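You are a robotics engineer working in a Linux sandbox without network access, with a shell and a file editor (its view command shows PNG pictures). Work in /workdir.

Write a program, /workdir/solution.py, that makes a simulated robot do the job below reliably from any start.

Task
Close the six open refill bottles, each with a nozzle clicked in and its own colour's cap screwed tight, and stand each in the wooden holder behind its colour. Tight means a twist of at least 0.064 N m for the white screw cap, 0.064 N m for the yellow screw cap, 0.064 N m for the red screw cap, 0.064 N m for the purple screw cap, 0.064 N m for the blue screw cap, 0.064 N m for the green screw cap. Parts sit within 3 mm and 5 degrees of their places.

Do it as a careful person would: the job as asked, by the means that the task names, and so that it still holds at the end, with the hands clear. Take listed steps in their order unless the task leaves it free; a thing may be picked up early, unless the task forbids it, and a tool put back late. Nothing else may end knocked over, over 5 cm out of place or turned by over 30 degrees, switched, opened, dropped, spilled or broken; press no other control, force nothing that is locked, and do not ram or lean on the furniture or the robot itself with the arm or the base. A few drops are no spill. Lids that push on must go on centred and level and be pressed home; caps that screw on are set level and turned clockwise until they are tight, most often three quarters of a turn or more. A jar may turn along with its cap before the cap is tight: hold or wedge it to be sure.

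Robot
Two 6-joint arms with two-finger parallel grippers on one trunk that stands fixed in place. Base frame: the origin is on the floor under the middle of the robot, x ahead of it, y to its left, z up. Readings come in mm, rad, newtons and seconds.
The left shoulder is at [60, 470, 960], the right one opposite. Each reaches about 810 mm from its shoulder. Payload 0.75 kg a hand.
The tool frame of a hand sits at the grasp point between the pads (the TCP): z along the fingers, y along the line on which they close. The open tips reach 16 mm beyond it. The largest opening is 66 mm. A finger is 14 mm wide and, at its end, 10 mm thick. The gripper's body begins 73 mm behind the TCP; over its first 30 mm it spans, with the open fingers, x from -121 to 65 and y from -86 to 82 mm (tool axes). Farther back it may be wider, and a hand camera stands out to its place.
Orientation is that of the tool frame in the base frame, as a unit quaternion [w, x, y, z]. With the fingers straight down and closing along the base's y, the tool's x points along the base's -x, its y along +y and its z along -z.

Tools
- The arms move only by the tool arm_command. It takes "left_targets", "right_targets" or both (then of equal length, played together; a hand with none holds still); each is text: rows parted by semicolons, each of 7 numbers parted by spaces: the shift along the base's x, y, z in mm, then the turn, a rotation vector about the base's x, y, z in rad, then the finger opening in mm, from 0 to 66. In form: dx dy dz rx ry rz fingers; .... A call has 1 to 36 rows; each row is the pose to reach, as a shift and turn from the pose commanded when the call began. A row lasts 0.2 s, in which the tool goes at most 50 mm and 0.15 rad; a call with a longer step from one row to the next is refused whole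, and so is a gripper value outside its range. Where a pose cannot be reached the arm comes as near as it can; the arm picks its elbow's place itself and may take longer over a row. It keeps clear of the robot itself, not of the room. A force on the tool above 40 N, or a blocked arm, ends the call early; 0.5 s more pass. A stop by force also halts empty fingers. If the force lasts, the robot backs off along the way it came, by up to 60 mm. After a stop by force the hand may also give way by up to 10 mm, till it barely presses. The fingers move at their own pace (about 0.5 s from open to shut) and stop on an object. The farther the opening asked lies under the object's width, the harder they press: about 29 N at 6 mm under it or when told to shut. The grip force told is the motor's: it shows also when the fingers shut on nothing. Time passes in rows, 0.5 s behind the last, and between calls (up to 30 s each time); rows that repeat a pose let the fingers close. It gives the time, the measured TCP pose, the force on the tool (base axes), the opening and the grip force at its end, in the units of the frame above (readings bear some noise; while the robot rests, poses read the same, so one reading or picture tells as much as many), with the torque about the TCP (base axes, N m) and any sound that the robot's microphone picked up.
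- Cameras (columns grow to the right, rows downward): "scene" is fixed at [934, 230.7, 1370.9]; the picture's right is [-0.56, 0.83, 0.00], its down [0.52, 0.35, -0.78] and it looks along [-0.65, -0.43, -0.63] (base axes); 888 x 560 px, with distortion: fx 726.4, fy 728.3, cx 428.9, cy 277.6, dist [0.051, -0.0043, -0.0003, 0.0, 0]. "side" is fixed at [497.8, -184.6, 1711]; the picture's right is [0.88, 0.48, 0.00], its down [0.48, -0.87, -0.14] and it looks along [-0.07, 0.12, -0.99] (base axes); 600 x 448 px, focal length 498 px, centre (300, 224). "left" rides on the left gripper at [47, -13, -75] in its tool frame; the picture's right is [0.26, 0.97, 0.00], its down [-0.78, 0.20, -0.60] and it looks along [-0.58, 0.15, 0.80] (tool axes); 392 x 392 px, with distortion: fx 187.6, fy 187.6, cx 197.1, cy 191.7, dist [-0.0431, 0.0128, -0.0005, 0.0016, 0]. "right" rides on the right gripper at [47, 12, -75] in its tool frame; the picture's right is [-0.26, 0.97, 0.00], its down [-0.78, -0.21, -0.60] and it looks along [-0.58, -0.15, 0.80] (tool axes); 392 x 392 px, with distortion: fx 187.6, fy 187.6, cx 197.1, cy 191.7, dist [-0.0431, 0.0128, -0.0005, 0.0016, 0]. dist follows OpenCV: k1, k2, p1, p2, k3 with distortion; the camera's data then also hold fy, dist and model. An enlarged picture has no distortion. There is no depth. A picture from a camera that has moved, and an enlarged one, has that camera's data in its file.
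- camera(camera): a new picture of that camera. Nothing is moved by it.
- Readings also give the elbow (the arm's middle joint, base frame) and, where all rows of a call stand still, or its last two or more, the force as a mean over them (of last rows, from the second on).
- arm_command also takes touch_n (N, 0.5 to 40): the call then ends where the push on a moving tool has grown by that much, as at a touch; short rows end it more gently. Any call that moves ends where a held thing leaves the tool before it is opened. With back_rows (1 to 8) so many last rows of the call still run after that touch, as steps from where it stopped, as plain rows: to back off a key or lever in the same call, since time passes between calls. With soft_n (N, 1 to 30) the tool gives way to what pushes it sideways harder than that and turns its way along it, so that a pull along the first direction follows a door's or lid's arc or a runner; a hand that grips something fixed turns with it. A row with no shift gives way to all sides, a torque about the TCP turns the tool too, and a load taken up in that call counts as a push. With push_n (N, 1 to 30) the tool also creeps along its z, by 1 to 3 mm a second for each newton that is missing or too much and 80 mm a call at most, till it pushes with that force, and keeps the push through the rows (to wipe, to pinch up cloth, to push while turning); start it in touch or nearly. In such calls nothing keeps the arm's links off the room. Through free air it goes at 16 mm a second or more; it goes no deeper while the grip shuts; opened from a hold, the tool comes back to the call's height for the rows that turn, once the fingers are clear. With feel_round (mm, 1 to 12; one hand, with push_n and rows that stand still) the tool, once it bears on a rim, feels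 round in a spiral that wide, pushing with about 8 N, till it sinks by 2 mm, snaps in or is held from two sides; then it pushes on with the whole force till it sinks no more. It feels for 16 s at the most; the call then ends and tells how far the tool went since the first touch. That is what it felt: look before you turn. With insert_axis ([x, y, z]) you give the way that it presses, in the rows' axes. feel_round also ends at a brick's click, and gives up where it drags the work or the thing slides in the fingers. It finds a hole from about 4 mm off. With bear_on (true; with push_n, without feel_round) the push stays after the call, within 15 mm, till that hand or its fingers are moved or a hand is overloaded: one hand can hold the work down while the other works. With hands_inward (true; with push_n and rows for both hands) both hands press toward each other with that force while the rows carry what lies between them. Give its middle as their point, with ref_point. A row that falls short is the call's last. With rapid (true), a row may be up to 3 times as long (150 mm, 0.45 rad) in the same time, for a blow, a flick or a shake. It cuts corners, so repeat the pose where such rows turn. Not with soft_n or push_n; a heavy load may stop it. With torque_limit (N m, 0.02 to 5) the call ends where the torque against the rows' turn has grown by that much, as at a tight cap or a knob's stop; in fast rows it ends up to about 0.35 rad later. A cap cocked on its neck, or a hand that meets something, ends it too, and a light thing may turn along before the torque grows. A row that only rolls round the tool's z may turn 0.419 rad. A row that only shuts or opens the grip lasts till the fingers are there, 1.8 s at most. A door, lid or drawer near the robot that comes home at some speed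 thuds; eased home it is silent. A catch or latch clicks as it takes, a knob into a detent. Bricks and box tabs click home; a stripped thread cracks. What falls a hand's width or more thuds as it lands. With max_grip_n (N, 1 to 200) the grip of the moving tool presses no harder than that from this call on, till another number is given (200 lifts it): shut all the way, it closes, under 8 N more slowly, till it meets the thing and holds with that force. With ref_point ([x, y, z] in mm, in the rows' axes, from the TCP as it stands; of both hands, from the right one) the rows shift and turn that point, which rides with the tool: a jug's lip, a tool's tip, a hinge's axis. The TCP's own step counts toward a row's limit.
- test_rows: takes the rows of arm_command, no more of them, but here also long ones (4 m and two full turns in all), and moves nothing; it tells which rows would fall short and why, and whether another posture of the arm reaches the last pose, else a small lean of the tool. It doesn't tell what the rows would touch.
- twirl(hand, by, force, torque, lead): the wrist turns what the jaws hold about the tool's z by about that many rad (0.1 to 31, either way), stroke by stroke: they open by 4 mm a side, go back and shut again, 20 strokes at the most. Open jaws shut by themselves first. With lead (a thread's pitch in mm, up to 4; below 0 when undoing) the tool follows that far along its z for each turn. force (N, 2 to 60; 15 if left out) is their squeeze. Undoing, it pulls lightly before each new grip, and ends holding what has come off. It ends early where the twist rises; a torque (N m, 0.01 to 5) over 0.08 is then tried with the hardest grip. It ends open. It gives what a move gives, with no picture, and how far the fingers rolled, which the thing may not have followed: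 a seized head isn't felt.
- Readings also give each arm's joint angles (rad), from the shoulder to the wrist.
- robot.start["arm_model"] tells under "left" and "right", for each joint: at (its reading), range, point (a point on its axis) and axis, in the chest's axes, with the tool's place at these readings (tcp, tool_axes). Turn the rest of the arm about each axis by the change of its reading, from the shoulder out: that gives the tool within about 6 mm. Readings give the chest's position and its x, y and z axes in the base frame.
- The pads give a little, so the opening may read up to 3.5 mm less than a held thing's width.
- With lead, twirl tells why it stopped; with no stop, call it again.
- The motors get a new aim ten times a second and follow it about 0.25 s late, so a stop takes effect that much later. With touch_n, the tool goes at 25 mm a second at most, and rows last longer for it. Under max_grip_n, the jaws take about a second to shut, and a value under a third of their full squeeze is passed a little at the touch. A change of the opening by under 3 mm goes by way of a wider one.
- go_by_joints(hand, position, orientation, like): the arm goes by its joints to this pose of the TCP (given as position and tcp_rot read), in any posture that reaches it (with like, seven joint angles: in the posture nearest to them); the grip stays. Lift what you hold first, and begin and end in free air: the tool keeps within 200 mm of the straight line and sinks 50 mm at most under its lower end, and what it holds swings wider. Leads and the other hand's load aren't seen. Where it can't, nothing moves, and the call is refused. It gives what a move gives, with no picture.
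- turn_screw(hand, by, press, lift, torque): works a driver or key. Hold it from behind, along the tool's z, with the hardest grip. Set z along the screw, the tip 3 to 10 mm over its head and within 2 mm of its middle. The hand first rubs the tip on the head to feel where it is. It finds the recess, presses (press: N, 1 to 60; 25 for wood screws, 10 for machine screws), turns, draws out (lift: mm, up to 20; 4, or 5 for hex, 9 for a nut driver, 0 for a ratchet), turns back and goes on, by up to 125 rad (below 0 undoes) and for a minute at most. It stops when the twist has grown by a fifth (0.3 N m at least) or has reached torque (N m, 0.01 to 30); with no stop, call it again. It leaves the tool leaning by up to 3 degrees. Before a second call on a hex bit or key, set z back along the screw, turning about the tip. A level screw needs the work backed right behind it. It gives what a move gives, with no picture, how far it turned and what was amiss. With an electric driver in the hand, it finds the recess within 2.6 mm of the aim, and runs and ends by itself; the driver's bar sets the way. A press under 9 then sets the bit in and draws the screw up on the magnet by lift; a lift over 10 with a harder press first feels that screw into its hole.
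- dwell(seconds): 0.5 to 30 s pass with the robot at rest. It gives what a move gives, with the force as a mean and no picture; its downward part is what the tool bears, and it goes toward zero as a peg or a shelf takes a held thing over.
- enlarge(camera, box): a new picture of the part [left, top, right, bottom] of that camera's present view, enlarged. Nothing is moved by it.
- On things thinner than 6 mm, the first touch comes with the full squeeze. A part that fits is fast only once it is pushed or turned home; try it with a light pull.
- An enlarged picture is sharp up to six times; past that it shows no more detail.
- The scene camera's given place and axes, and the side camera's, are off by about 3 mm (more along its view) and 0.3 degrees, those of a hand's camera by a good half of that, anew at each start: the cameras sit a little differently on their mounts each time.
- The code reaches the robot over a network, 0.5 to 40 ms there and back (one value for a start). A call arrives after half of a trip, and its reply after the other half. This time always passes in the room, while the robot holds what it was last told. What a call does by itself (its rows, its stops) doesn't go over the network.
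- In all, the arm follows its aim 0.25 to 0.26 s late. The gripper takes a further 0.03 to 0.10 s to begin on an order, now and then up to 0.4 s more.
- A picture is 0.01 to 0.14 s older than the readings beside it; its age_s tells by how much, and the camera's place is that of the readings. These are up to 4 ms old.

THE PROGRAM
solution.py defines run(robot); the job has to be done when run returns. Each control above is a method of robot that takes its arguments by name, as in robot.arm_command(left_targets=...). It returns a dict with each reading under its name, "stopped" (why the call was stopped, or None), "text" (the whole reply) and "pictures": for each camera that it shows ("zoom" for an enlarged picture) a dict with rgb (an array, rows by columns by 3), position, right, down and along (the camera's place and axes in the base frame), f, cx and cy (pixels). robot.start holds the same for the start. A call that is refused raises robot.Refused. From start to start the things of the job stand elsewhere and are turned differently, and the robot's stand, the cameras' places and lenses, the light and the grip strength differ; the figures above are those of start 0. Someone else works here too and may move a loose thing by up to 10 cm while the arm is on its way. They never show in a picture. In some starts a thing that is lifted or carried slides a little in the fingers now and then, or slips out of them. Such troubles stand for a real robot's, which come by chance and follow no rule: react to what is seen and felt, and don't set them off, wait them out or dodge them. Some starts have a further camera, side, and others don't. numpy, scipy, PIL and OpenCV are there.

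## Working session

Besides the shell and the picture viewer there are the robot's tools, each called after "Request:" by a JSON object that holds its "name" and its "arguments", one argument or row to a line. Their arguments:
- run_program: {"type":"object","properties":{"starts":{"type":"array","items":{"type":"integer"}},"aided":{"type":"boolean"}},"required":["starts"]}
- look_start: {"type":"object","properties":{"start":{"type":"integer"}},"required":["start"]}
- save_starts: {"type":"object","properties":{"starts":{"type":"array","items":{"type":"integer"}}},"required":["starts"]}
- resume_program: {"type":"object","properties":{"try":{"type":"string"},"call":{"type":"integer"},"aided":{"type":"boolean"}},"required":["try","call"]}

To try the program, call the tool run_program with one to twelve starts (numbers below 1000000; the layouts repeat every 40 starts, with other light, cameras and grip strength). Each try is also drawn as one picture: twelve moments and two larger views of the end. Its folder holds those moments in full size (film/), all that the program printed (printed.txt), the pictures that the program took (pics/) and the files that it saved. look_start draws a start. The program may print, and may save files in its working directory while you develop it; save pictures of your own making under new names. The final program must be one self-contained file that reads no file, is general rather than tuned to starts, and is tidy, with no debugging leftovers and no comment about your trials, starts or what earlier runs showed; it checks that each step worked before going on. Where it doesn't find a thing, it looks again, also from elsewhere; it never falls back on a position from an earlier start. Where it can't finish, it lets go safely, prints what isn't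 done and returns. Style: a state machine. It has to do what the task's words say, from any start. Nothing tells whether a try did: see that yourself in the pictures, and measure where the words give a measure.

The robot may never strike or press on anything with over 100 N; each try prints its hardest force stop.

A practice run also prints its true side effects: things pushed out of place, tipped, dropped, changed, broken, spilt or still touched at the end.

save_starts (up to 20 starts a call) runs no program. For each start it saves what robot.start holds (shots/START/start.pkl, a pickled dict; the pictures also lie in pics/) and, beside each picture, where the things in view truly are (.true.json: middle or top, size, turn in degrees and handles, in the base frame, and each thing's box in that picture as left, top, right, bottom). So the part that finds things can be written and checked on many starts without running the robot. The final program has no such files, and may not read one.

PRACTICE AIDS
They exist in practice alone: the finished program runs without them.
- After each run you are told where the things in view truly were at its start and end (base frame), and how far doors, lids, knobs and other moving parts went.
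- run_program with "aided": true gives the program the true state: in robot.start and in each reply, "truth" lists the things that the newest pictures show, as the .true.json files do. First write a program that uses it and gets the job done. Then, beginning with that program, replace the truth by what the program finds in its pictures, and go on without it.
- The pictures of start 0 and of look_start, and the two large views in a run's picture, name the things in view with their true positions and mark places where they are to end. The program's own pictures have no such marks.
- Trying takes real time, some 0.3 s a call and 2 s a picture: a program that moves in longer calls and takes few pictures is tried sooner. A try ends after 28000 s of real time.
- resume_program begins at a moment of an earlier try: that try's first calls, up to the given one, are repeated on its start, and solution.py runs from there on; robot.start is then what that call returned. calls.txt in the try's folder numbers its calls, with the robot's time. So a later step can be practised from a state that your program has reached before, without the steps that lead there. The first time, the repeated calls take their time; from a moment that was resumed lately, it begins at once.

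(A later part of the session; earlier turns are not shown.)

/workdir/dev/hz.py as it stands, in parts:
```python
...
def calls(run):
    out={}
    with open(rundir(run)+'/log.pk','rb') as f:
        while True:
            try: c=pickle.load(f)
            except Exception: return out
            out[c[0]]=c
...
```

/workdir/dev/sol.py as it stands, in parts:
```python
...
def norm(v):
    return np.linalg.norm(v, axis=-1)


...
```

```bash
cd /workdir; awk '/^== 2(0|1|2|3)[0-9] /{p=1} p' runs/031_start61/trace.txt | grep -v -e settle | head -48 | cut -c1-190
```

```text
== 230 recover ('purple', 'nozzle') t=277 real=792 cpu=111
== 231 search ('purple', 'nozzle') t=287 real=797 cpu=111
    pic 232 scene f2164 H87 yB75~ gB74 pB3 wB84 rC87 bC76 wC63 N49~
    pic 232 scene f2164 H86 yB72~ gB74 pB63 wB84 rC86 bC76 wC62 N48~
    pic 233 scene f4557 H93~ yB92~ gB91~ pB3 rC61 N3~
    pic 233 scene f4557 H93~ yB92~ gB91~ pB43 rC61 N38~
    pic 234 side f1632 H74 yB70 wB74 gC56
    pic 237 right f522 yB65 N55
    pic 237 right f522 yB64 bC0~ N54
    pic 238 scene f2157 H86 yB81 gB74 pB0 wB84 rC85 bC77 wC66 N19~
    pic 238 scene f2157 H86 yB81 gB74 pB0 wB84 rC85 bC77 wC66 N57~
    pic 239 side f1632 H61~ yB71~ gB79 pB0 wB82~ rC68 gC63~
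    pic 240 scene f2226 H87 yB83 gB74 pB0 wB76~ rC78 bC88~ wC64 N56~
    pic 241 side f1622 H89 yB79 gB85 pB0 wB85
    pic 242 scene f1960 H84 rB84 gB74 bB82 pB0~ wB78 rC81 yC65 gC66 bC77 wC69 N52~ N73~
    pic 243 side f1632 H74~ rB73 gB81 bB82 pB0~ wB71 rC74~ yC74 gC63
    pic 244 scene f2100 yB69 gB77 pB0 wB83~ rC81 gC86 bC75 wC65 N11~
    pic 244 scene f2100 yB69 gB77 pB0 wB83~ rC81 gC86 bC74 wC65 N66~
    pic 245 side f1651 rC73 gC74~
    pic 246 scene f2360 H84~ yB80 gB79 pB0 rC84 N66~
    pic 247 side f1629 yB71 pB0 rC72
    pic 248 scene f2030 H82 rB0~ yB82~ gB78 bB83 pB0 wB79 rC87~ gC65 bC81 wC67
    pic 249 side f1622 H82 rB77 gB84 bB84 pB0~ wB75 N91~
    pic 250 scene f2421 H88~ yB82 gB0~ pB0 rC83~ N7~
    pic 250 scene f2421 H88~ yB82 gB0~ pB0 rC83~ N69~
    pic 251 side f1622 H93~ yB77 pB0
    pic 252 scene f1893 H84~ rB88 gB76 bB84 pB0~ wB81 rC78 yC70 gC69 bC86 wC68 N61~
    pic 253 side f1644 rB82~ bB85~ rC62 yC68 gC62
    pic 254 scene f2302 pB0 rC79 wC83 N72~
    pic 255 side f1642 rC68
    pic 256 scene f2290 H86 yB79 gB76 pB0~
    pic 257 side f1608 H86 yB82 gB75 pB0 wB76
    pic 258 scene f2089 H85 yB73~ gB58~ bB86 wB78
    pic 259 side f1608 H82 gB76 bB76~ wB79 N83
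    pic 260 scene f2492 H87~ yB81 pB0
    pic 261 side f1603 H91~ yB81 pB0
    pic 262 scene f2048 rC82 bC90~ wC57~ N21~
    pic 262 scene f2048 rC82 bC90~ wC57~ N78~
    pic 263 side f1659 
    pic 264 scene f1761 H81~ rB86 bB87 wB82 yC76 gC75 bC78 pC82 wC53~ N78 N68
    pic 265 side f1629 H83~ rB79 bB85 wB72 yC83 gC68 pC76 N83 N80
    pic 266 scene f2558 yB79 pB0~
    pic 267 side f1629 yB70 pB0 rC64~
    pic 268 scene f1835 H84~ rB87 gB58~ bB82 wB74 yC78 gC75 pC83 N73 N76
    pic 269 side f1622 H76~ rB83 bB87 wB71 N77 N85
    pic 270 scene f1841 gC86~ bC84 wC69
    pic 271 side f1659 
    pic 272 scene f2253 rC94~ N77~
```

```bash
cd /workdir; awk '/^== 1[5-9][0-9] deliver \(.purple/{p=1} /^== 230/{p=0} p' runs/031_start61/trace.txt | cut -c1-170 | head -90; grep '^==' runs/031_start61/trace.txt | sed -n 1,22p | cut -c1-50 | tr '\n' ';'; cd dev; cat > tr.py <<'EOF'
from hz import *
run,name,a,b=sys.argv[1],sys.argv[2],int(sys.argv[3]),int(sys.argv[4]); C=calls(run); last=None
for n in range(a,b):
    if n not in C or isinstance(C[n][3],str): continue
    r=C[n][3]; x=[(x['centre'],x['tilt']) for x in r.get('truth',[]) if name in x['name']]
    s=sys.argv[5] if len(sys.argv)>5 else 'right'
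    if 'clock' in r and s+'_position' in r: print(n,r['clock'],r[s+'_position'],r[s+'_grip_width'],r[s+'_force'],x if x!=last else '')
    elif x!=last: print(n,C[n][1],x)
    last=x
EOF
python3 tr.py 031_61 'purple refill' 170 240 | cut -c1-150
```

```text
== 178 deliver ('purple', 'nozzle') t=218 real=604 cpu=86
  put nozzle to purple bottle [532.  -8. 812.]
    pic 180 right f418 N75 N80 N78
    pic 182 right f188 H58~ yB0~ gB79 pB79 N79
    pic 183 scene f2455 H88~ yB75~ gB75 pB72 rC71 wC84 N47~
   settle 186 [ 1.58 -1.16  0.53] [-0.02 -0.04 -0.08] fz -1.9
    pic 187 right f385 H61~ yB55~ gB68~ pB80 N72
    pic 188 scene f4555 H91~ gB87 pB80 rC54 N0~
    pic 188 scene f4555 H91~ gB87 pB81 rC55 N69~
   peer N:[-1.1 3.7 0.7]t1/4 pB:[-0.4 5.1 0.1]t0/0 local [10.09 -0.09 28.11] [-27.46  -0.21]
   settle 190 [-0.06  0.8   0.35] [ 0.43 -0.23  0.03] fz 1.4
    pic 191 right f377 H43~ yB27~ gB60~ pB48 N57
    pic 191 right f377 H62~ yB21~ gB67~ pB74 N54~
    pic 192 scene f4557 gB86 pB16 rC54 N13~
    pic 192 scene f4557 gB86 pB71 rC53 N13~
   peer N:[-2.2 3.8 -2.9]t5/1 pB:[-0.6 5.3 0.1]t0/0 local [10.8  -0.06 27.19] [-28.49  -0.3 ]
   settle 195 [-0.42 -0.7  -1.26] [-0.04  0.04 -0.01] fz -0.7
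   sink 196 6.9 False [2.38 0.77 7.13] f [-4.5 -3.7  0.3]
   settle 200 [ 0.51 -0.    1.63] [-0.01  0.01 -0.07] fz -0.6
   sink 201 6.9 False [0.98 3.45 7.02] f [1.4 0.  0.4]
   settle 204 [-0.4   0.22 -1.5 ] [-0.05  0.12  0.08] fz -0.4
   sink 205 6.9 False [0.18 0.51 7.22] f [ 0.  -0.9  1. ]
   settle 207 [-0.72 -0.3  -0.14] [-0.1   0.06 -0.04] fz 0.5
   sink 208 6.9 False [0.93 1.76 7.13] f [-1.9 -1.9  3.8]
    pic 210 right f374 H69~ yB16~ gB66~ pB21 N54
    pic 210 right f374 H69~ yB14~ pB51 N51~
    pic 211 scene f4550 gB86 pB28 rC63 wC55~ N44~
    pic 211 scene f4550 gB86 pB20 rC63 wC55~ N44~
    pic 212 right f294 H20~ yB0~ gB21~ pB55 rC35~ N50
    pic 212 right f294 H19~ yB0~ gB69~ pB46 rC6~ N53~
    pic 212 right f294 H19~ yB0~ gB69~ pB55 rC6~ N48
    pic 213 scene f3853 H85~ gB12 pB23 rC60 wC63~ N16~
    pic 213 scene f3853 H85~ gB84 pB23 rC60 wC63~ N16~
    pic 213 scene f3853 H85~ gB85 pB23 rC60 wC63~ N16~
   peer N:[-0.3 4.7 2.7]t6/0 pB:[-0.1 3.9 5.1]t3/0 local [10.71 -0.11 27.49] [-28.5   -0.31]
   settle 216 [0.44 0.96 0.29] [-0.01  0.03  0.04] fz 0.5
   sink 217 6.9 False [2.11 0.93 7.35] f [1.3 0.  0.4]
   settle 218 [ 0.15 -0.28 -0.92] [-0.26 -0.01  0.  ] fz -1.8
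   sink 219 6.9 False [1.51 1.55 7.03] f [2.6 2.4 2.4]
   settle 221 [-0.45 -0.48 -0.38] [ 0.01  0.17 -0.09] fz -1.4
   sink 222 6.9 False [1.82 2.26 6.99] f [-3.  -2.7  4.3]
   settle 224 [-0.29 -0.64  0.12] [ 0.08 -0.03  0.03] fz -3.1
   sink 225 6.9 False [0.65 1.02 6.95] f [-3.2 -2.9  4. ]
    pic 227 right f379 H63~ yB0~ pB2 N56
    pic 227 right f379 H63~ yB0~ pB2 N31~
    pic 228 scene f4550 gB85~ pB0 rC59 N59~
    pic 228 scene f4550 gB85~ pB2 rC59 N59~
    pic 229 right f297 H13~ yB0~ gB26~ pB0 rC8~ N58
    pic 229 right f297 H49~ yB0~ gB81~ pB1 rC2~ N63~
    pic 229 right f297 H13~ yB0~ gB80~ pB1 rC2~ N57
    pic 230 scene f3853 H85~ gB19 pB0 rC64 wC55~ N17~
    pic 230 scene f3853 H85~ gB89 pB0 rC64 wC55~ N18~
    pic 230 scene f3853 H85~ gB89 pB0 rC64 wC55~ N18~
PRINT Trouble: the purple bottle does not show where it should be.
== 0 find_holder None t=0 real=0 cpu=1;== 3 survey None t=5 real=12 cpu=4;== 28 plan_nozzle ('white', 'nozzle') t=63 real=20;== 28 take ('white', 'nozzle') t=63 real=212 cpu=4;== 39 deliver ('white', 'nozzle') t=77 real=244 cp;== 68 plan_nozzle ('yellow', 'nozzle') t=103 real=;== 68 take ('yellow', 'nozzle') t=103 real=334 cpu;== 78 deliver ('yellow', 'nozzle') t=116 real=352 ;== 92 plan_nozzle ('yellow', 'nozzle') t=130 real=;== 92 take ('yellow', 'nozzle') t=130 real=387 cpu;== 105 deliver ('yellow', 'nozzle') t=148 real=417;== 128 plan_nozzle ('red', 'nozzle') t=167 real=47;== 128 take ('red', 'nozzle') t=167 real=482 cpu=7;== 141 deliver ('red', 'nozzle') t=186 real=512 cp;== 166 plan_nozzle ('purple', 'nozzle') t=206 real;== 166 take ('purple', 'nozzle') t=206 real=587 cp;== 178 deliver ('purple', 'nozzle') t=218 real=604;== 230 recover ('purple', 'nozzle') t=277 real=792;== 231 search ('purple', 'nozzle') t=287 real=797 ;== 349 deliver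 ('purple', 'nozzle') t=713 real=206;== 350 recover ('purple', 'nozzle') t=713 real=206;== 350 put_aside ('purple', 'nozzle') t=713 real=2;170 enlarge [([532.0, -3.0, 785.0], 0)]
171 214.4 [600.5, -336.6, 805.8] 29.6 [0.8, -0.7, 1.3] 
173 215.3 [599.3, -337.7, 786.4] 29.6 [1.3, 1.3, 0.8] 
175 216.2 [599.7, -339.6, 783.3] 29.6 [-0.7, 0.0, 1.3] 
176 216.9 [598.8, -338.8, 783.1] 29.6 [0.5, -0.2, -2.5] 
177 217.6 [599.9, -338.2, 784.8] 29.6 [0.3, -0.1, -2.0] 
178 218.5 [600.5, -337.7, 786.6] 10.6 [-1.0, -0.1, 0.1] 
179 219.9 [599.2, -341.1, 892.0] 10.6 [0.5, -0.9, -1.9] 
181 223.0 [527.9, 6.1, 895.6] 10.6 [-5.8, -5.9, -0.1] 
184 225.1 [529.9, -3.7, 861.1] 10.6 [5.2, 6.0, -0.9] 
185 225.8 [527.4, -1.7, 852.6] 10.6 [-4.4, -4.5, -0.9] 
186 226.5 [530.6, -1.8, 858.6] 10.6 [3.6, 3.4, -1.9] 
189 228.9 [528.2, -2.2, 856.0] 10.6 [5.3, 5.9, -0.6] 
190 229.6 [526.8, -1.8, 852.4] 10.6 [0.6, 1.1, 1.4] 
192 enlarge [([531.0, -3.0, 785.0], 0)]
193 233.2 [523.7, -3.0, 849.9] 10.6 [6.5, 6.0, -2.2] [([529.0, -3.0, 786.0], 1)]
194 233.9 [524.6, -3.4, 849.3] 10.6 [-1.9, -1.2, 0.2] [([530.0, -4.0, 785.0], 1)]
195 234.6 [525.6, -2.9, 851.0] 10.6 [-3.7, -4.7, -0.7] [([531.0, -3.0, 787.0], 1)]
196 235.6 [528.3, -1.4, 848.9] 10.6 [-4.5, -3.7, 0.3] [([534.0, -2.0, 785.0], 1)]
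197 237.1 [528.3, -1.5, 857.4] 10.6 [2.9, 1.5, -1.5] [([534.0, -2.0, 794.0], 1)]
198 237.8 [526.8, -3.0, 851.1] 10.6 [1.0, 1.6, 0.1] [([532.0, -3.0, 788.0], 1)]
199 238.6 [525.4, -3.2, 850.2] 10.6 [-3.7, -3.8, -1.5] [([531.0, -4.0, 787.0], 0)]
200 239.3 [526.5, -2.2, 853.9] 10.6 [-4.2, -4.1, -0.6] [([532.0, -3.0, 790.0], 1)]
201 240.4 [526.7, 1.1, 848.8] 10.6 [1.4, 0.0, 0.4] [([533.0, 1.0, 785.0], 1)]
202 242.0 [524.4, -1.1, 850.5] 10.6 [0.1, -0.3, -1.9] [([531.0, 0.0, 787.0], 4)]
203 242.7 [527.4, 0.3, 856.7] 10.6 [5.7, 5.5, -1.1] [([535.0, 2.0, 793.0], 6)]
204 243.4 [525.7, -2.0, 850.8] 10.6 [-3.4, -3.3, -0.4] [([532.0, -1.0, 787.0], 4)]
205 244.3 [526.2, -1.7, 849.0] 10.6 [0.0, -0.9, 1.0] [([533.0, -1.0, 786.0], 3)]
206 246.1 [526.7, -3.4, 855.0] 10.6 [3.6, 3.8, -2.5] [([534.0, -2.0, 792.0], 5)]
207 246.8 [525.5, -2.3, 852.2] 10.6 [-1.4, -0.6, 0.5] [([532.0, -1.0, 789.0], 4)]
208 248.0 [526.7, -0.5, 848.9] 10.6 [-1.9, -1.9, 3.8] [([533.0, 0.0, 785.0], 2)]
209 249.8 [525.7, -2.7, 850.0] 10.6 [2.6, 2.1, -1.7] [([532.0, -2.0, 787.0], 3)]
211 enlarge [([532.0, -2.0, 788.0], 3)]
213 enlarge [([533.0, -2.0, 790.0], 3)]
214 259.5 [527.7, -1.6, 851.7] 10.6 [-3.8, -3.9, -1.1] [([534.0, -1.0, 788.0], 3)]
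215 260.2 [525.8, 0.6, 851.8] 10.6 [-4.9, -4.3, -0.6] [([532.0, 1.0, 788.0], 3)]
216 261.0 [527.7, 1.1, 852.8] 10.6 [-4.9, -3.7, 0.5] [([534.0, 2.0, 789.0], 3)]
217 262.1 [529.3, 1.0, 849.3] 10.6 [1.3, 0.0, 0.4] [([536.0, 2.0, 786.0], 4)]
218 263.8 [527.8, -0.3, 851.6] 10.6 [0.9, 1.2, -1.8] [([535.0, 1.0, 788.0], 4)]
219 266.0 [528.6, 1.5, 849.0] 10.6 [2.6, 2.4, 2.4] [([536.0, 3.0, 786.0], 5)]
220 267.5 [527.3, 0.2, 850.9] 10.6 [2.5, 2.1, -2.8] [([535.0, 2.0, 788.0], 6)]
221 268.2 [526.9, 0.0, 852.1] 10.6 [0.9, 0.0, -1.4] [([534.0, 2.0, 789.0], 6)]
222 270.6 [528.9, 2.4, 849.0] 10.6 [-3.0, -2.7, 4.3] [([537.0, 4.0, 786.0], 7)]
223 272.4 [528.2, 1.5, 853.4] 10.6 [2.4, 2.9, -2.6] [([537.0, 4.0, 790.0], 7)]
224 273.2 [527.0, -0.8, 852.6] 10.6 [2.2, 1.8, -3.1] [([535.0, 1.0, 790.0], 7)]
225 275.4 [527.8, 1.0, 848.9] 10.6 [-3.2, -2.9, 4.0] [([537.0, 3.0, 786.0], 8)]
226 276.9 [526.9, 0.2, 854.1] 10.6 [-2.0, -1.3, -1.7] [([536.0, 2.0, 791.0], 8)]
228 enlarge [([536.0, 2.0, 792.0], 9)]
229 enlarge [([537.0, 3.0, 793.0], 9)]
230 enlarge [([537.0, 3.0, 794.0], 9)]
231 286.8 [525.7, -2.1, 885.3] 10.6 [-0.1, 0.1, -2.3] [([534.0, 0.0, 823.0], 8)]
233 enlarge [([536.0, 1.0, 827.0], 8)]
234 enlarge [([536.0, 1.0, 828.0], 8)]
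235 297.8 [527.1, -2.1, 895.1] 10.6 [0.0, 0.1, -1.7] [([535.0, 0.0, 832.0], 8)]
236 299.6 [402.8, -120.9, 970.1] 10.6 [3.2, 3.4, -0.2] [([388.0, -137.0, 911.0], 18)]
238 enlarge [([-32.0, -501.0, 14.0], 90)]
239 enlarge [([-124.0, -501.0, 14.0], 90)]
```

```bash
cd /workdir/dev; grep -n '!' ../runs/031_start61/trace.txt | head -12 | cut -c1-150; python3 - <<'EOF'
from hz import *
C=calls('031_61')
for n in range(177,237):
    r=C[n][3]
    x=[(x['centre'],x['tilt']) for x in r.get('truth',[]) if 'nozzle' in x['name'] and norm(np.array(x['centre'])[:2]-(532,0))<30]
    if x and n<200 or n>224: print(n,C[n][1],r.get('clock'),r.get('right_position'),x)
EOF
python3 hz.py 031_61 187 188 191 192 210 211 227 228 234 >/dev/null
```

```text
67:   ! 60 None ['heard: snap']
134:   ! 121 None ['heard: snap']
176:   ! 159 None ['heard: snap']
417:   ! 393 None ['heard: snap']
584:   ! 523 None ['heard: snap']
181 arm_command 223.0 [527.9, 6.1, 895.6] [([530.0, 4.0, 880.0], 0)]
182 camera None None [([530.0, 4.0, 880.0], 0)]
183 enlarge None None [([531.0, 3.0, 880.0], 0)]
184 arm_command 225.1 [529.9, -3.7, 861.1] [([533.0, -6.0, 846.0], 1)]
185 arm_command 225.8 [527.4, -1.7, 852.6] [([530.0, -4.0, 837.0], 0)]
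186 arm_command 226.5 [530.6, -1.8, 858.6] [([533.0, -4.0, 843.0], 1)]
187 enlarge None None [([533.0, -4.0, 844.0], 1)]
188 enlarge None None [([534.0, -4.0, 845.0], 1)]
189 arm_command 228.9 [528.2, -2.2, 856.0] [([532.0, -4.0, 841.0], 5)]
190 arm_command 229.6 [526.8, -1.8, 852.4] [([531.0, -4.0, 837.0], 5)]
191 enlarge None None [([531.0, -4.0, 837.0], 5)]
192 enlarge None None [([530.0, -4.0, 835.0], 5)]
193 arm_command 233.2 [523.7, -3.0, 849.9] [([528.0, -5.0, 835.0], 5)]
194 arm_command 233.9 [524.6, -3.4, 849.3] [([529.0, -5.0, 834.0], 6)]
195 arm_command 234.6 [525.6, -2.9, 851.0] [([530.0, -5.0, 836.0], 6)]
196 arm_command 235.6 [528.3, -1.4, 848.9] [([532.0, -3.0, 834.0], 6)]
197 arm_command 237.1 [528.3, -1.5, 857.4] [([532.0, -3.0, 842.0], 6)]
198 arm_command 237.8 [526.8, -3.0, 851.1] [([531.0, -5.0, 836.0], 6)]
199 arm_command 238.6 [525.4, -3.2, 850.2] [([529.0, -5.0, 835.0], 6)]
225 arm_command 275.4 [527.8, 1.0, 848.9] [([532.0, -1.0, 834.0], 6)]
226 arm_command 276.9 [526.9, 0.2, 854.1] [([531.0, -2.0, 839.0], 6)]
227 enlarge None None [([531.0, -2.0, 839.0], 6)]
228 enlarge None None [([531.0, -1.0, 840.0], 6)]
229 enlarge None None [([531.0, -1.0, 841.0], 6)]
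230 enlarge None None [([532.0, -1.0, 842.0], 6)]
231 arm_command 286.8 [525.7, -2.1, 885.3] [([529.0, -4.0, 870.0], 5)]
232 enlarge None None [([529.0, -4.0, 871.0], 5)]
233 enlarge None None [([531.0, -3.0, 875.0], 5)]
234 enlarge None None [([531.0, -3.0, 875.0], 6)]
235 arm_command 297.8 [527.1, -2.1, 895.1] [([531.0, -3.0, 880.0], 5)]
236 arm_command 299.6 [402.8, -120.9, 970.1] []
```

View /workdir/view/a.jpg

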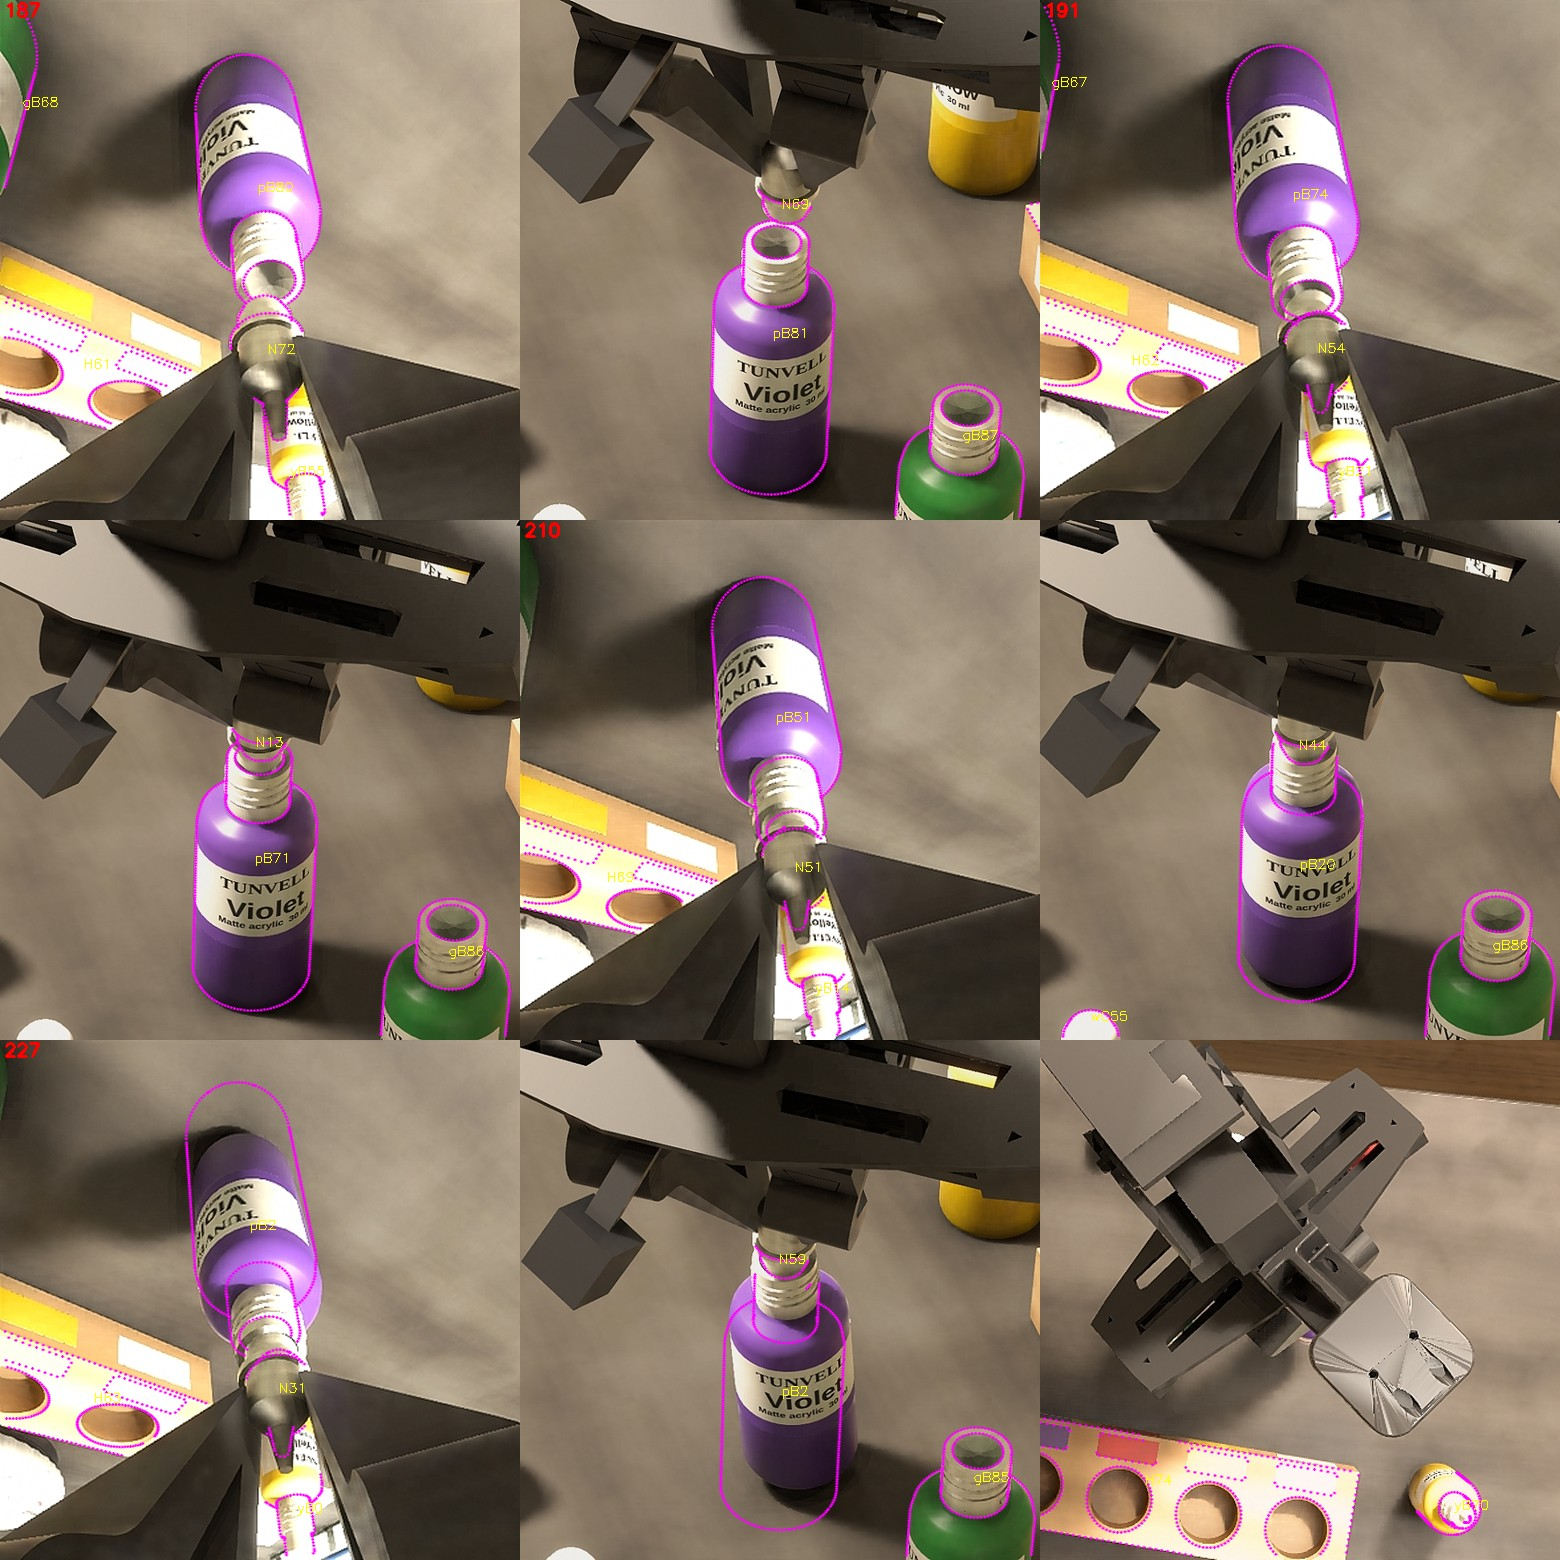

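```bash
cd /workdir; ls; wc -l src/*.py dev/*.py; cat src/p1_geometry.py src/p2_shapes.py
```

```text
dev
pics
runs
shots
solution.py
src
start0
view
   181 src/p1_geometry.py
   142 src/p2_shapes.py
   156 src/p3_belief.py
   221 src/p3c_views.py
   174 src/p4_arm.py
   211 src/p5_sight.py
   173 src/p6_find.py
   308 src/p7_plan.py
   310 src/p8_hands.py
   292 src/p9_job.py
    57 dev/arm2.py
    63 dev/base.py
     3 dev/build.py
    37 dev/cal.py
     9 dev/cal2.py
    40 dev/cal3.py
    20 dev/col.py
    11 dev/d1.py
    18 dev/d2.py
    11 dev/d3.py
    20 dev/d4.py
    20 dev/d5.py
    11 dev/d6.py
    13 dev/d7.py
    35 dev/dry.py
    92 dev/dv.py
    75 dev/e.py
    10 dev/ed.py
    17 dev/fine.py
    31 dev/fing.py
     7 dev/hunt.py
   179 dev/hz.py
    15 dev/id1.py
     8 dev/id2.py
    10 dev/inhand.py
    26 dev/kin.py
    17 dev/lag1.py
    17 dev/lam.py
    10 dev/lam2.py
    11 dev/lay.py
    35 dev/meas.py
    17 dev/moves.py
    21 dev/plate.py
    13 dev/plot.py
    61 dev/pnp.py
    17 dev/prof.py
    20 dev/prof2.py
    17 dev/sheet.py
    10 dev/side1.py
    21 dev/slides.py
  2168 dev/sol.py
    12 dev/st.py
    21 dev/t1.py
    21 dev/t2.py
     7 dev/t3.py
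    19 dev/t4.py
    25 dev/t5.py
    11 dev/t6.py
    28 dev/t7.py
     9 dev/tr.py
    25 dev/unproj.py
    94 dev/vis.py
    40 dev/x30.py
    15 dev/yaws.py
  5788 total
import collections
import contextlib
import itertools

import cv2
import numpy as np
from scipy.optimize import linear_sum_assignment
from scipy.spatial import ConvexHull
from scipy.spatial.transform import Rotation

# ---------------------------------------------------------------------------
# Geometry. Lengths are in mm, angles in rad; a pose is (position, axes).
# ---------------------------------------------------------------------------

X, Y, Z = np.eye(3)
DOWN = np.diag([-1.0, 1.0, -1.0])
TABLE = 750.0


def unit(v):
    return v / np.maximum(np.linalg.norm(v, axis=-1, keepdims=True), 1e-12)


def norm(v):
    return np.linalg.norm(v, axis=-1)


def turn(vector):
    """Rotation matrix of a rotation vector."""
    return cv2.Rodrigues(np.array(vector, float))[0]


def turn_of(axes):
    """Rotation vector of a rotation matrix."""
    return Rotation.from_matrix(axes).as_rotvec()


def swing(start, end):
    """The least rotation that takes one direction to another."""
    normal = np.cross(start, end)
    if norm(normal) < 1e-9:
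        normal = np.cross(start, [0.6, 0.8, 0.1]) * 1e-9
    return turn(unit(normal) * np.arctan2(norm(normal), start @ end))


def compose(outer, inner):
    return outer[0] + (outer[1] @ inner[0][..., None])[..., 0], outer[1] @ inner[1]


def invert(pose):
    return -pose[1].T @ pose[0], pose[1].T


def place(pose, points):
    return points @ pose[1].T + pose[0]


def gap(pose, origin):
    """Shift and turn that lead from origin to pose."""
    return np.r_[pose[0] - origin[0], turn_of(pose[1] @ origin[1].T)]


def shifted(pose, shift):
    return pose[0] + shift, pose[1]


def corners(xs, ys, zs):
    return np.array(list(itertools.product(xs, ys, zs)), float)


class Block:
    """A convex body, given by its corners."""

    def __init__(self, points):
        self.points = np.array(points, float)
        self.middle = self.points.mean(0)
        self.extent = norm(self.points - self.middle).max()
        self.planes = np.unique(ConvexHull(self.points).equations.round(5), axis=0)

    def distance(self, points):
        return (points @ self.planes[:, :3].T + self.planes[:, 3]).max(-1)

    def hides(self, points, eye, margin):
        """Which of the points does the body, grown by margin, hide from the eye?"""
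        near = self.planes[:, :3] @ eye + self.planes[:, 3] - margin
        rate = (points - eye) @ self.planes[:, :3].T
        cross = -near / np.where(abs(rate) < 1e-9, 1e-9, rate)
        enter = np.where(rate < 0, cross, 0).max(-1)
        return enter < np.where(rate < 0, 1, cross).min(-1).clip(max=1)


# ---------------------------------------------------------------------------
# The robot's build. Joint angles of the left arm are mirrored to the right's.
# ---------------------------------------------------------------------------

SIDES = ("left", "right")
SHOULDER = {"left": np.array([60.0, 470.0, 960.0]), "right": np.array([60.0, -470.0, 960.0])}
JOINT_SIGN = {"left": np.array([-1, 1, 1, -1, 1, -1]), "right": np.ones(6)}
JOINT_AXES = (Z, Y, Y, Z, Y, Z)
LINKS = np.array([[0, 0, 0], [59.55, 0, 300], [0, 0, 300], [0, 0, 0], [0, 0, 0], [0, 0, 199.7]])
JOINT_LOW = np.array([-3.05, -1.81, 0.28, -2.2, 0.12, -3.05])
JOINT_HIGH = np.array([3.05, 1.3, 3.1, 2.2, 2.2, 3.05])
MASSES = ((1, 0.8, (20, 0, 210)), (2, 0.8, (0, 0, 120)), (3, 0.41, (0, 0, -50)),
          (4, 0.115, (0, 0, 45)), (5, 0.6, (-12, 0, 95)))
OPEN = 66.0

BLADE = Block([[8.5, 0, 15], [-1.7, 0, 15], [8.5, 2, 15], [-1.7, 2, 15],
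               [19, 5.5, -39], [19, 24, -39], [-21, 5.5, -39], [-21, 24, -39]])
KNUCKLE = Block([[19, 5.5, -38], [19, 25, -38], [-21, 5.5, -38], [-21, 25, -38],
                 [26, 6.5, -48], [26, 28, -48], [-28, 6.5, -54], [-28, 28, -54],
                 [26, 7, -58], [26, 28, -58], [-19, 8, -73], [-19, 28, -73],
                 [19, 8, -68], [19, 28, -68]])
PALM = (Block(corners((-30, 30), (-86, 86), (-103, -73))),
        Block(corners((-121, -30), (-35, 35), (-150, -80))),
        Block(corners((-35, 35), (-45, 45), (-230, -103))))
LENS = Block(corners((30, 66), (-31, 31), (-103, -70)))
UPPER_ARM = Block(corners((-35, 75), (-45, 45), (-40, 330)))
FOREARM = Block(corners((-30, 30), (-45, 45), (-30, 330)))
BASE = Block(corners((-300, 182), (-620, 620), (765, 835)))


def chain(side, joints):
    """Poses of the six links, and of the tool."""
    poses, point, axes = [], SHOULDER[side], np.eye(3)
    for angle, axis, link in zip(joints, JOINT_AXES, LINKS):
        axes = axes @ turn(axis * angle)
        poses.append((point, axes))
        point = point + axes @ link
    return poses + [(point, axes)]


def forward(side, joints):
    return chain(side, joints)[-1]


def jacobian(side, joints):
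    """Shift and turn of the tool for each joint's turn."""
    *links, (tool, _) = chain(side, joints)
    axes = np.array([link[1] @ axis for link, axis in zip(links, JOINT_AXES)])
    return np.c_[np.cross(axes, tool - np.array([link[0] for link in links])), axes].T


def inverse(side, pose):
    """Joint angles for one or many tool poses, with the elbow up; NaN out of reach."""
    wrist = pose[0] - pose[1] @ LINKS[5] - SHOULDER[side]
    upper, fore = norm(LINKS[1]), norm(LINKS[2])
    kink = np.arctan2(LINKS[1, 0], LINKS[1, 2])
    cosine = (norm(wrist) ** 2 - upper ** 2 - fore ** 2) / (2 * upper * fore)
    bend = np.arccos(np.where(abs(cosine) > 1, np.nan, cosine))
    lean = (np.arctan2(norm(wrist[..., :2]), wrist[..., 2]) - kink
            - np.arctan2(fore * np.sin(bend), upper + fore * cosine))
    out, pitch = unit(wrist * [1, 1, 0]), (lean + bend + kink)[..., None]
    rest = np.stack([out * np.cos(pitch) - Z * np.sin(pitch), np.cross(Z, out),
                     out * np.sin(pitch) + Z * np.cos(pitch)], -2) @ pose[1]
    return np.stack([np.arctan2(out[..., 1], out[..., 0]), lean, bend + kink,
                     np.arctan2(rest[..., 1, 2], rest[..., 0, 2]), np.arccos(np.clip(rest[..., 2, 2], -1, 1)),
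                     np.arctan2(rest[..., 2, 1], -rest[..., 2, 0])], -1)


def gravity_torque(side, joints):
    links = chain(side, joints)
    torque = np.zeros(6)
    for index, mass, centre in MASSES:
        point = place(links[index], np.array(centre, float))
        for joint in range(1, index + 1):
            origin, axes = links[joint]
            axis, lever = axes @ JOINT_AXES[joint], point - origin
            torque[joint] += 9.81e-3 * mass * (lever[0] * axis[1] - lever[1] * axis[0])
    return torque


def finger_parts(opening):
    """The fingers' bodies, each with its (mirrored) pose in the tool frame."""
    return [(block, (Y * sign * opening / 2, np.diag([1.0, sign, 1.0])))
            for sign in (-1, 1) for block in (BLADE, KNUCKLE)]


def hand_parts(opening):
    return finger_parts(opening) + [(block, (np.zeros(3), np.eye(3))) for block in PALM]


# ---------------------------------------------------------------------------
# The shapes of the job's things. Each stands on its origin, z up.
# ---------------------------------------------------------------------------

class Lathe:
    """A solid of revolution: (radius, height) pairs from foot to top.

    Rings are further edges seen from above; slant is how far its top dips when it lies.
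    """

    def __init__(self, profile, rings=(), slant=0.0):
        self.profile = np.array(profile, float)
        self.rings, self.slant = rings, slant
        self.radius, self.top = self.profile.max(0)
        self.middle = Z * (self.profile[0, 1] + self.top) / 2
        self.extent = np.hypot(self.radius, self.top - self.middle[2])
        self.heights = np.maximum.accumulate(self.profile[:, 1]) + np.arange(len(profile)) * 1e-6

    def radius_at(self, height):
        return np.interp(height, self.heights, self.profile[:, 0], 0, 0)

    def lying(self, heading):
        """The pose in which it lies on the table, with its middle over the origin."""
        axes = turn(Z * heading) @ turn(Y * (np.pi / 2 + self.slant))
        height = (self.profile @ [np.cos(self.slant), np.sin(self.slant)]).max()
        return Z * (TABLE + height) - axes @ self.middle * [1, 1, 0], axes

    def hides(self, points, eye, margin=-0.25):
        """Which of the points does the solid, grown by margin, hide from the eye?"""
        rays = unit(eye - points)
        nearest = ((self.middle - points) * rays).sum(1)
        steps = (nearest[:, None] + np.linspace(-1, 1, 48) * self.extent).clip(min=0.8)
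        probes = points[:, None] + rays[:, None] * steps[..., None]
        height = probes[..., 2]
        within = np.hypot(probes[..., 0], probes[..., 1]) < self.radius_at(height) + margin
        return (within & (height > self.heights[0] + 0.25) & (height < self.top - 0.25)).any(1)

    def outline(self, eye, step):
        """Points, tangents and outward normals of the edges that the eye sees."""
        profile, away, bearing = self.profile, norm(eye[:2]) + 1e-6, np.arctan2(eye[1], eye[0])
        runs = np.diff(profile, axis=0)
        along = unit(runs)
        normals = np.c_[along[:, 1], -along[:, 0]]
        rows = []

        def add(at, angles, tangent, normal):
            rows.append(np.column_stack(np.broadcast_arrays(at[0], at[1], angles, *tangent, *normal)))

        def circle(radius):
            count = max(8, int(2 * np.pi * radius / step))
            return (np.arange(count) + 0.5) * 2 * np.pi / count

        for i, (radius, height) in enumerate(profile[:-1]):
            if normals[i, 0] > 1e-3:
                cosine = (radius - normals[i, 1] * (eye[2] - height) / normals[i, 0]) / away
                if abs(cosine) < 1:
                    count = max(1, round(norm(runs[i]) / step))
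                    at = profile[i] + np.outer((np.arange(count) + 0.5) / count, runs[i])
                    for sign in (-1, 1):
                        add(at.T, sign * np.arccos(cosine), (*along[i], 0), normals[i])
            if i and along[i - 1] @ normals[i] > 0:
                angles = circle(radius)
                facing = [n[0] * (away * np.cos(angles) - radius) + n[1] * (eye[2] - height) > 0
                          for n in normals[i - 1:i + 1]]
                add(profile[i], angles[facing[0] != facing[1]], (0, 0, 1), normals[i - 1] + normals[i])
        for ring in self.rings:
            if eye[2] > ring[1]:
                add(ring, circle(ring[0]), (0, 0, 1), (-1, 0))
        radius, height, angle, out, up, around, normal_out, normal_up = np.concatenate(rows).T
        radial = np.c_[np.cos(angle + bearing), np.sin(angle + bearing), 0 * angle]
        points = radial * radius[:, None] + np.outer(height, Z)
        tangents = radial * out[:, None] + np.outer(up, Z) + np.cross(Z, radial) * around[:, None]
        normals = radial * normal_out[:, None] + np.outer(normal_up, Z)
        seen = ~self.hides(points, eye)
        return points[seen], tangents[seen], normals[seen]

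    def balls(self):
        """Centres and radii of balls that fill the solid, for clearance checks."""
        heights = np.arange(self.heights[0] + 2, self.top, 3.0)
        radii = np.minimum(self.radius_at(heights), self.top - heights + 1)
        return np.outer(heights, Z), radii


class Rack:
    """The holder: x points from its labels to its holes, y along it."""
    half = np.array([27.0, 138.0, 0.0])
    top = 24.0
    floor = 6.0
    holes = np.c_[np.full(6, 6.0), (np.arange(6) - 2.5) * 45, np.full(6, 24.0)]
    hole_radius = 16.2
    labels = holes - X * 25.1
    label_half = np.array([5.6, 15.0, 0.0])
    middle = Z * 12
    extent = 142.0
    block = Block(corners((-27, 27), (-138, 138), (0, 24)))

    def hides(self, points, eye, margin=-0.25):
        return self.block.hides(points, eye, margin)

    def outline(self, eye, step):
        """Points, tangents and normals of the rims of the top, the labels and the holes."""
        rows = []
        for centre, half in [(Z * self.top, self.half)] + [(at, self.label_half) for at in self.labels]:
            for normal, tangent in ((X, Y), (-X, Y), (Y, X), (-Y, X)):
                length = half @ tangent - 1.5
                for run in np.linspace(-length, length, max(2, int(length / step))):
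                    rows.append([centre + normal * half + tangent * run, tangent, normal])
        for angle in np.linspace(0, 2 * np.pi, max(12, int(80 / step)), endpoint=False):
            radial = np.array([np.cos(angle), np.sin(angle), 0])
            rows += [[hole + radial * self.hole_radius, np.cross(Z, radial), -radial] for hole in self.holes]
        return np.array(rows).transpose(1, 0, 2)

    def balls(self):
        centres = corners(np.linspace(-23, 23, 7), np.linspace(-134, 134, 35), (20,))
        return centres, np.full(len(centres), 4.5)


BODY = [[0, 0], [12, 0], [13.4, 0.7], [14, 2], [14, 49.3], [13.4, 52.5], [11, 54.9], [8, 55.9], [7.45, 56.5]]
NECK = [[7.45, 70]]
PLUG = [[0, 0], [4.4, 0], [5.5, 2.5], [5.5, 7.9]]
SPOUT = [[7.3, 7.9], [7.3, 9.4], [6.0, 9.5], [6.0, 18.2], [2.45, 22.5], [1.3, 30.8], [0, 30.8]]
SHELL = [[12.3, 0], [13.3, 1.2], [13.2, 5], [12.7, 5.5], [12.3, 22], [11.2, 24.5], [6.9, 30],
         [6.2, 36], [4.9, 39], [0, 40.3]]
MOUTH = 70.0
NOZZLE_SEAT = MOUTH - PLUG[-1][1]
CAP_REST, CAP_SEAT, PITCH = 62.0, 56.0, 3.0
NOZZLE_FOOT = TABLE + 5.4


def raised(profile, height):
    return [[radius, z + height] for radius, z in profile]


BOTTLE = Lathe(BODY + NECK + [[0, MOUTH]], rings=[(5.6, MOUTH), BODY[-1]])
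NOZZLE = Lathe(PLUG + SPOUT, slant=0.14)
RACKED_NOZZLE = Lathe([[0, PLUG[-1][1]]] + SPOUT)
CAP = Lathe([[0, 0]] + SHELL, slant=0.05)
PLUGGED_BOTTLE = Lathe(BODY + NECK + raised(SPOUT[1:], NOZZLE_SEAT), rings=[BODY[-1]])
CLOSED_BOTTLE = Lathe(BODY[:-1] + raised(SHELL, CAP_SEAT))
HOLDER = Rack()
```

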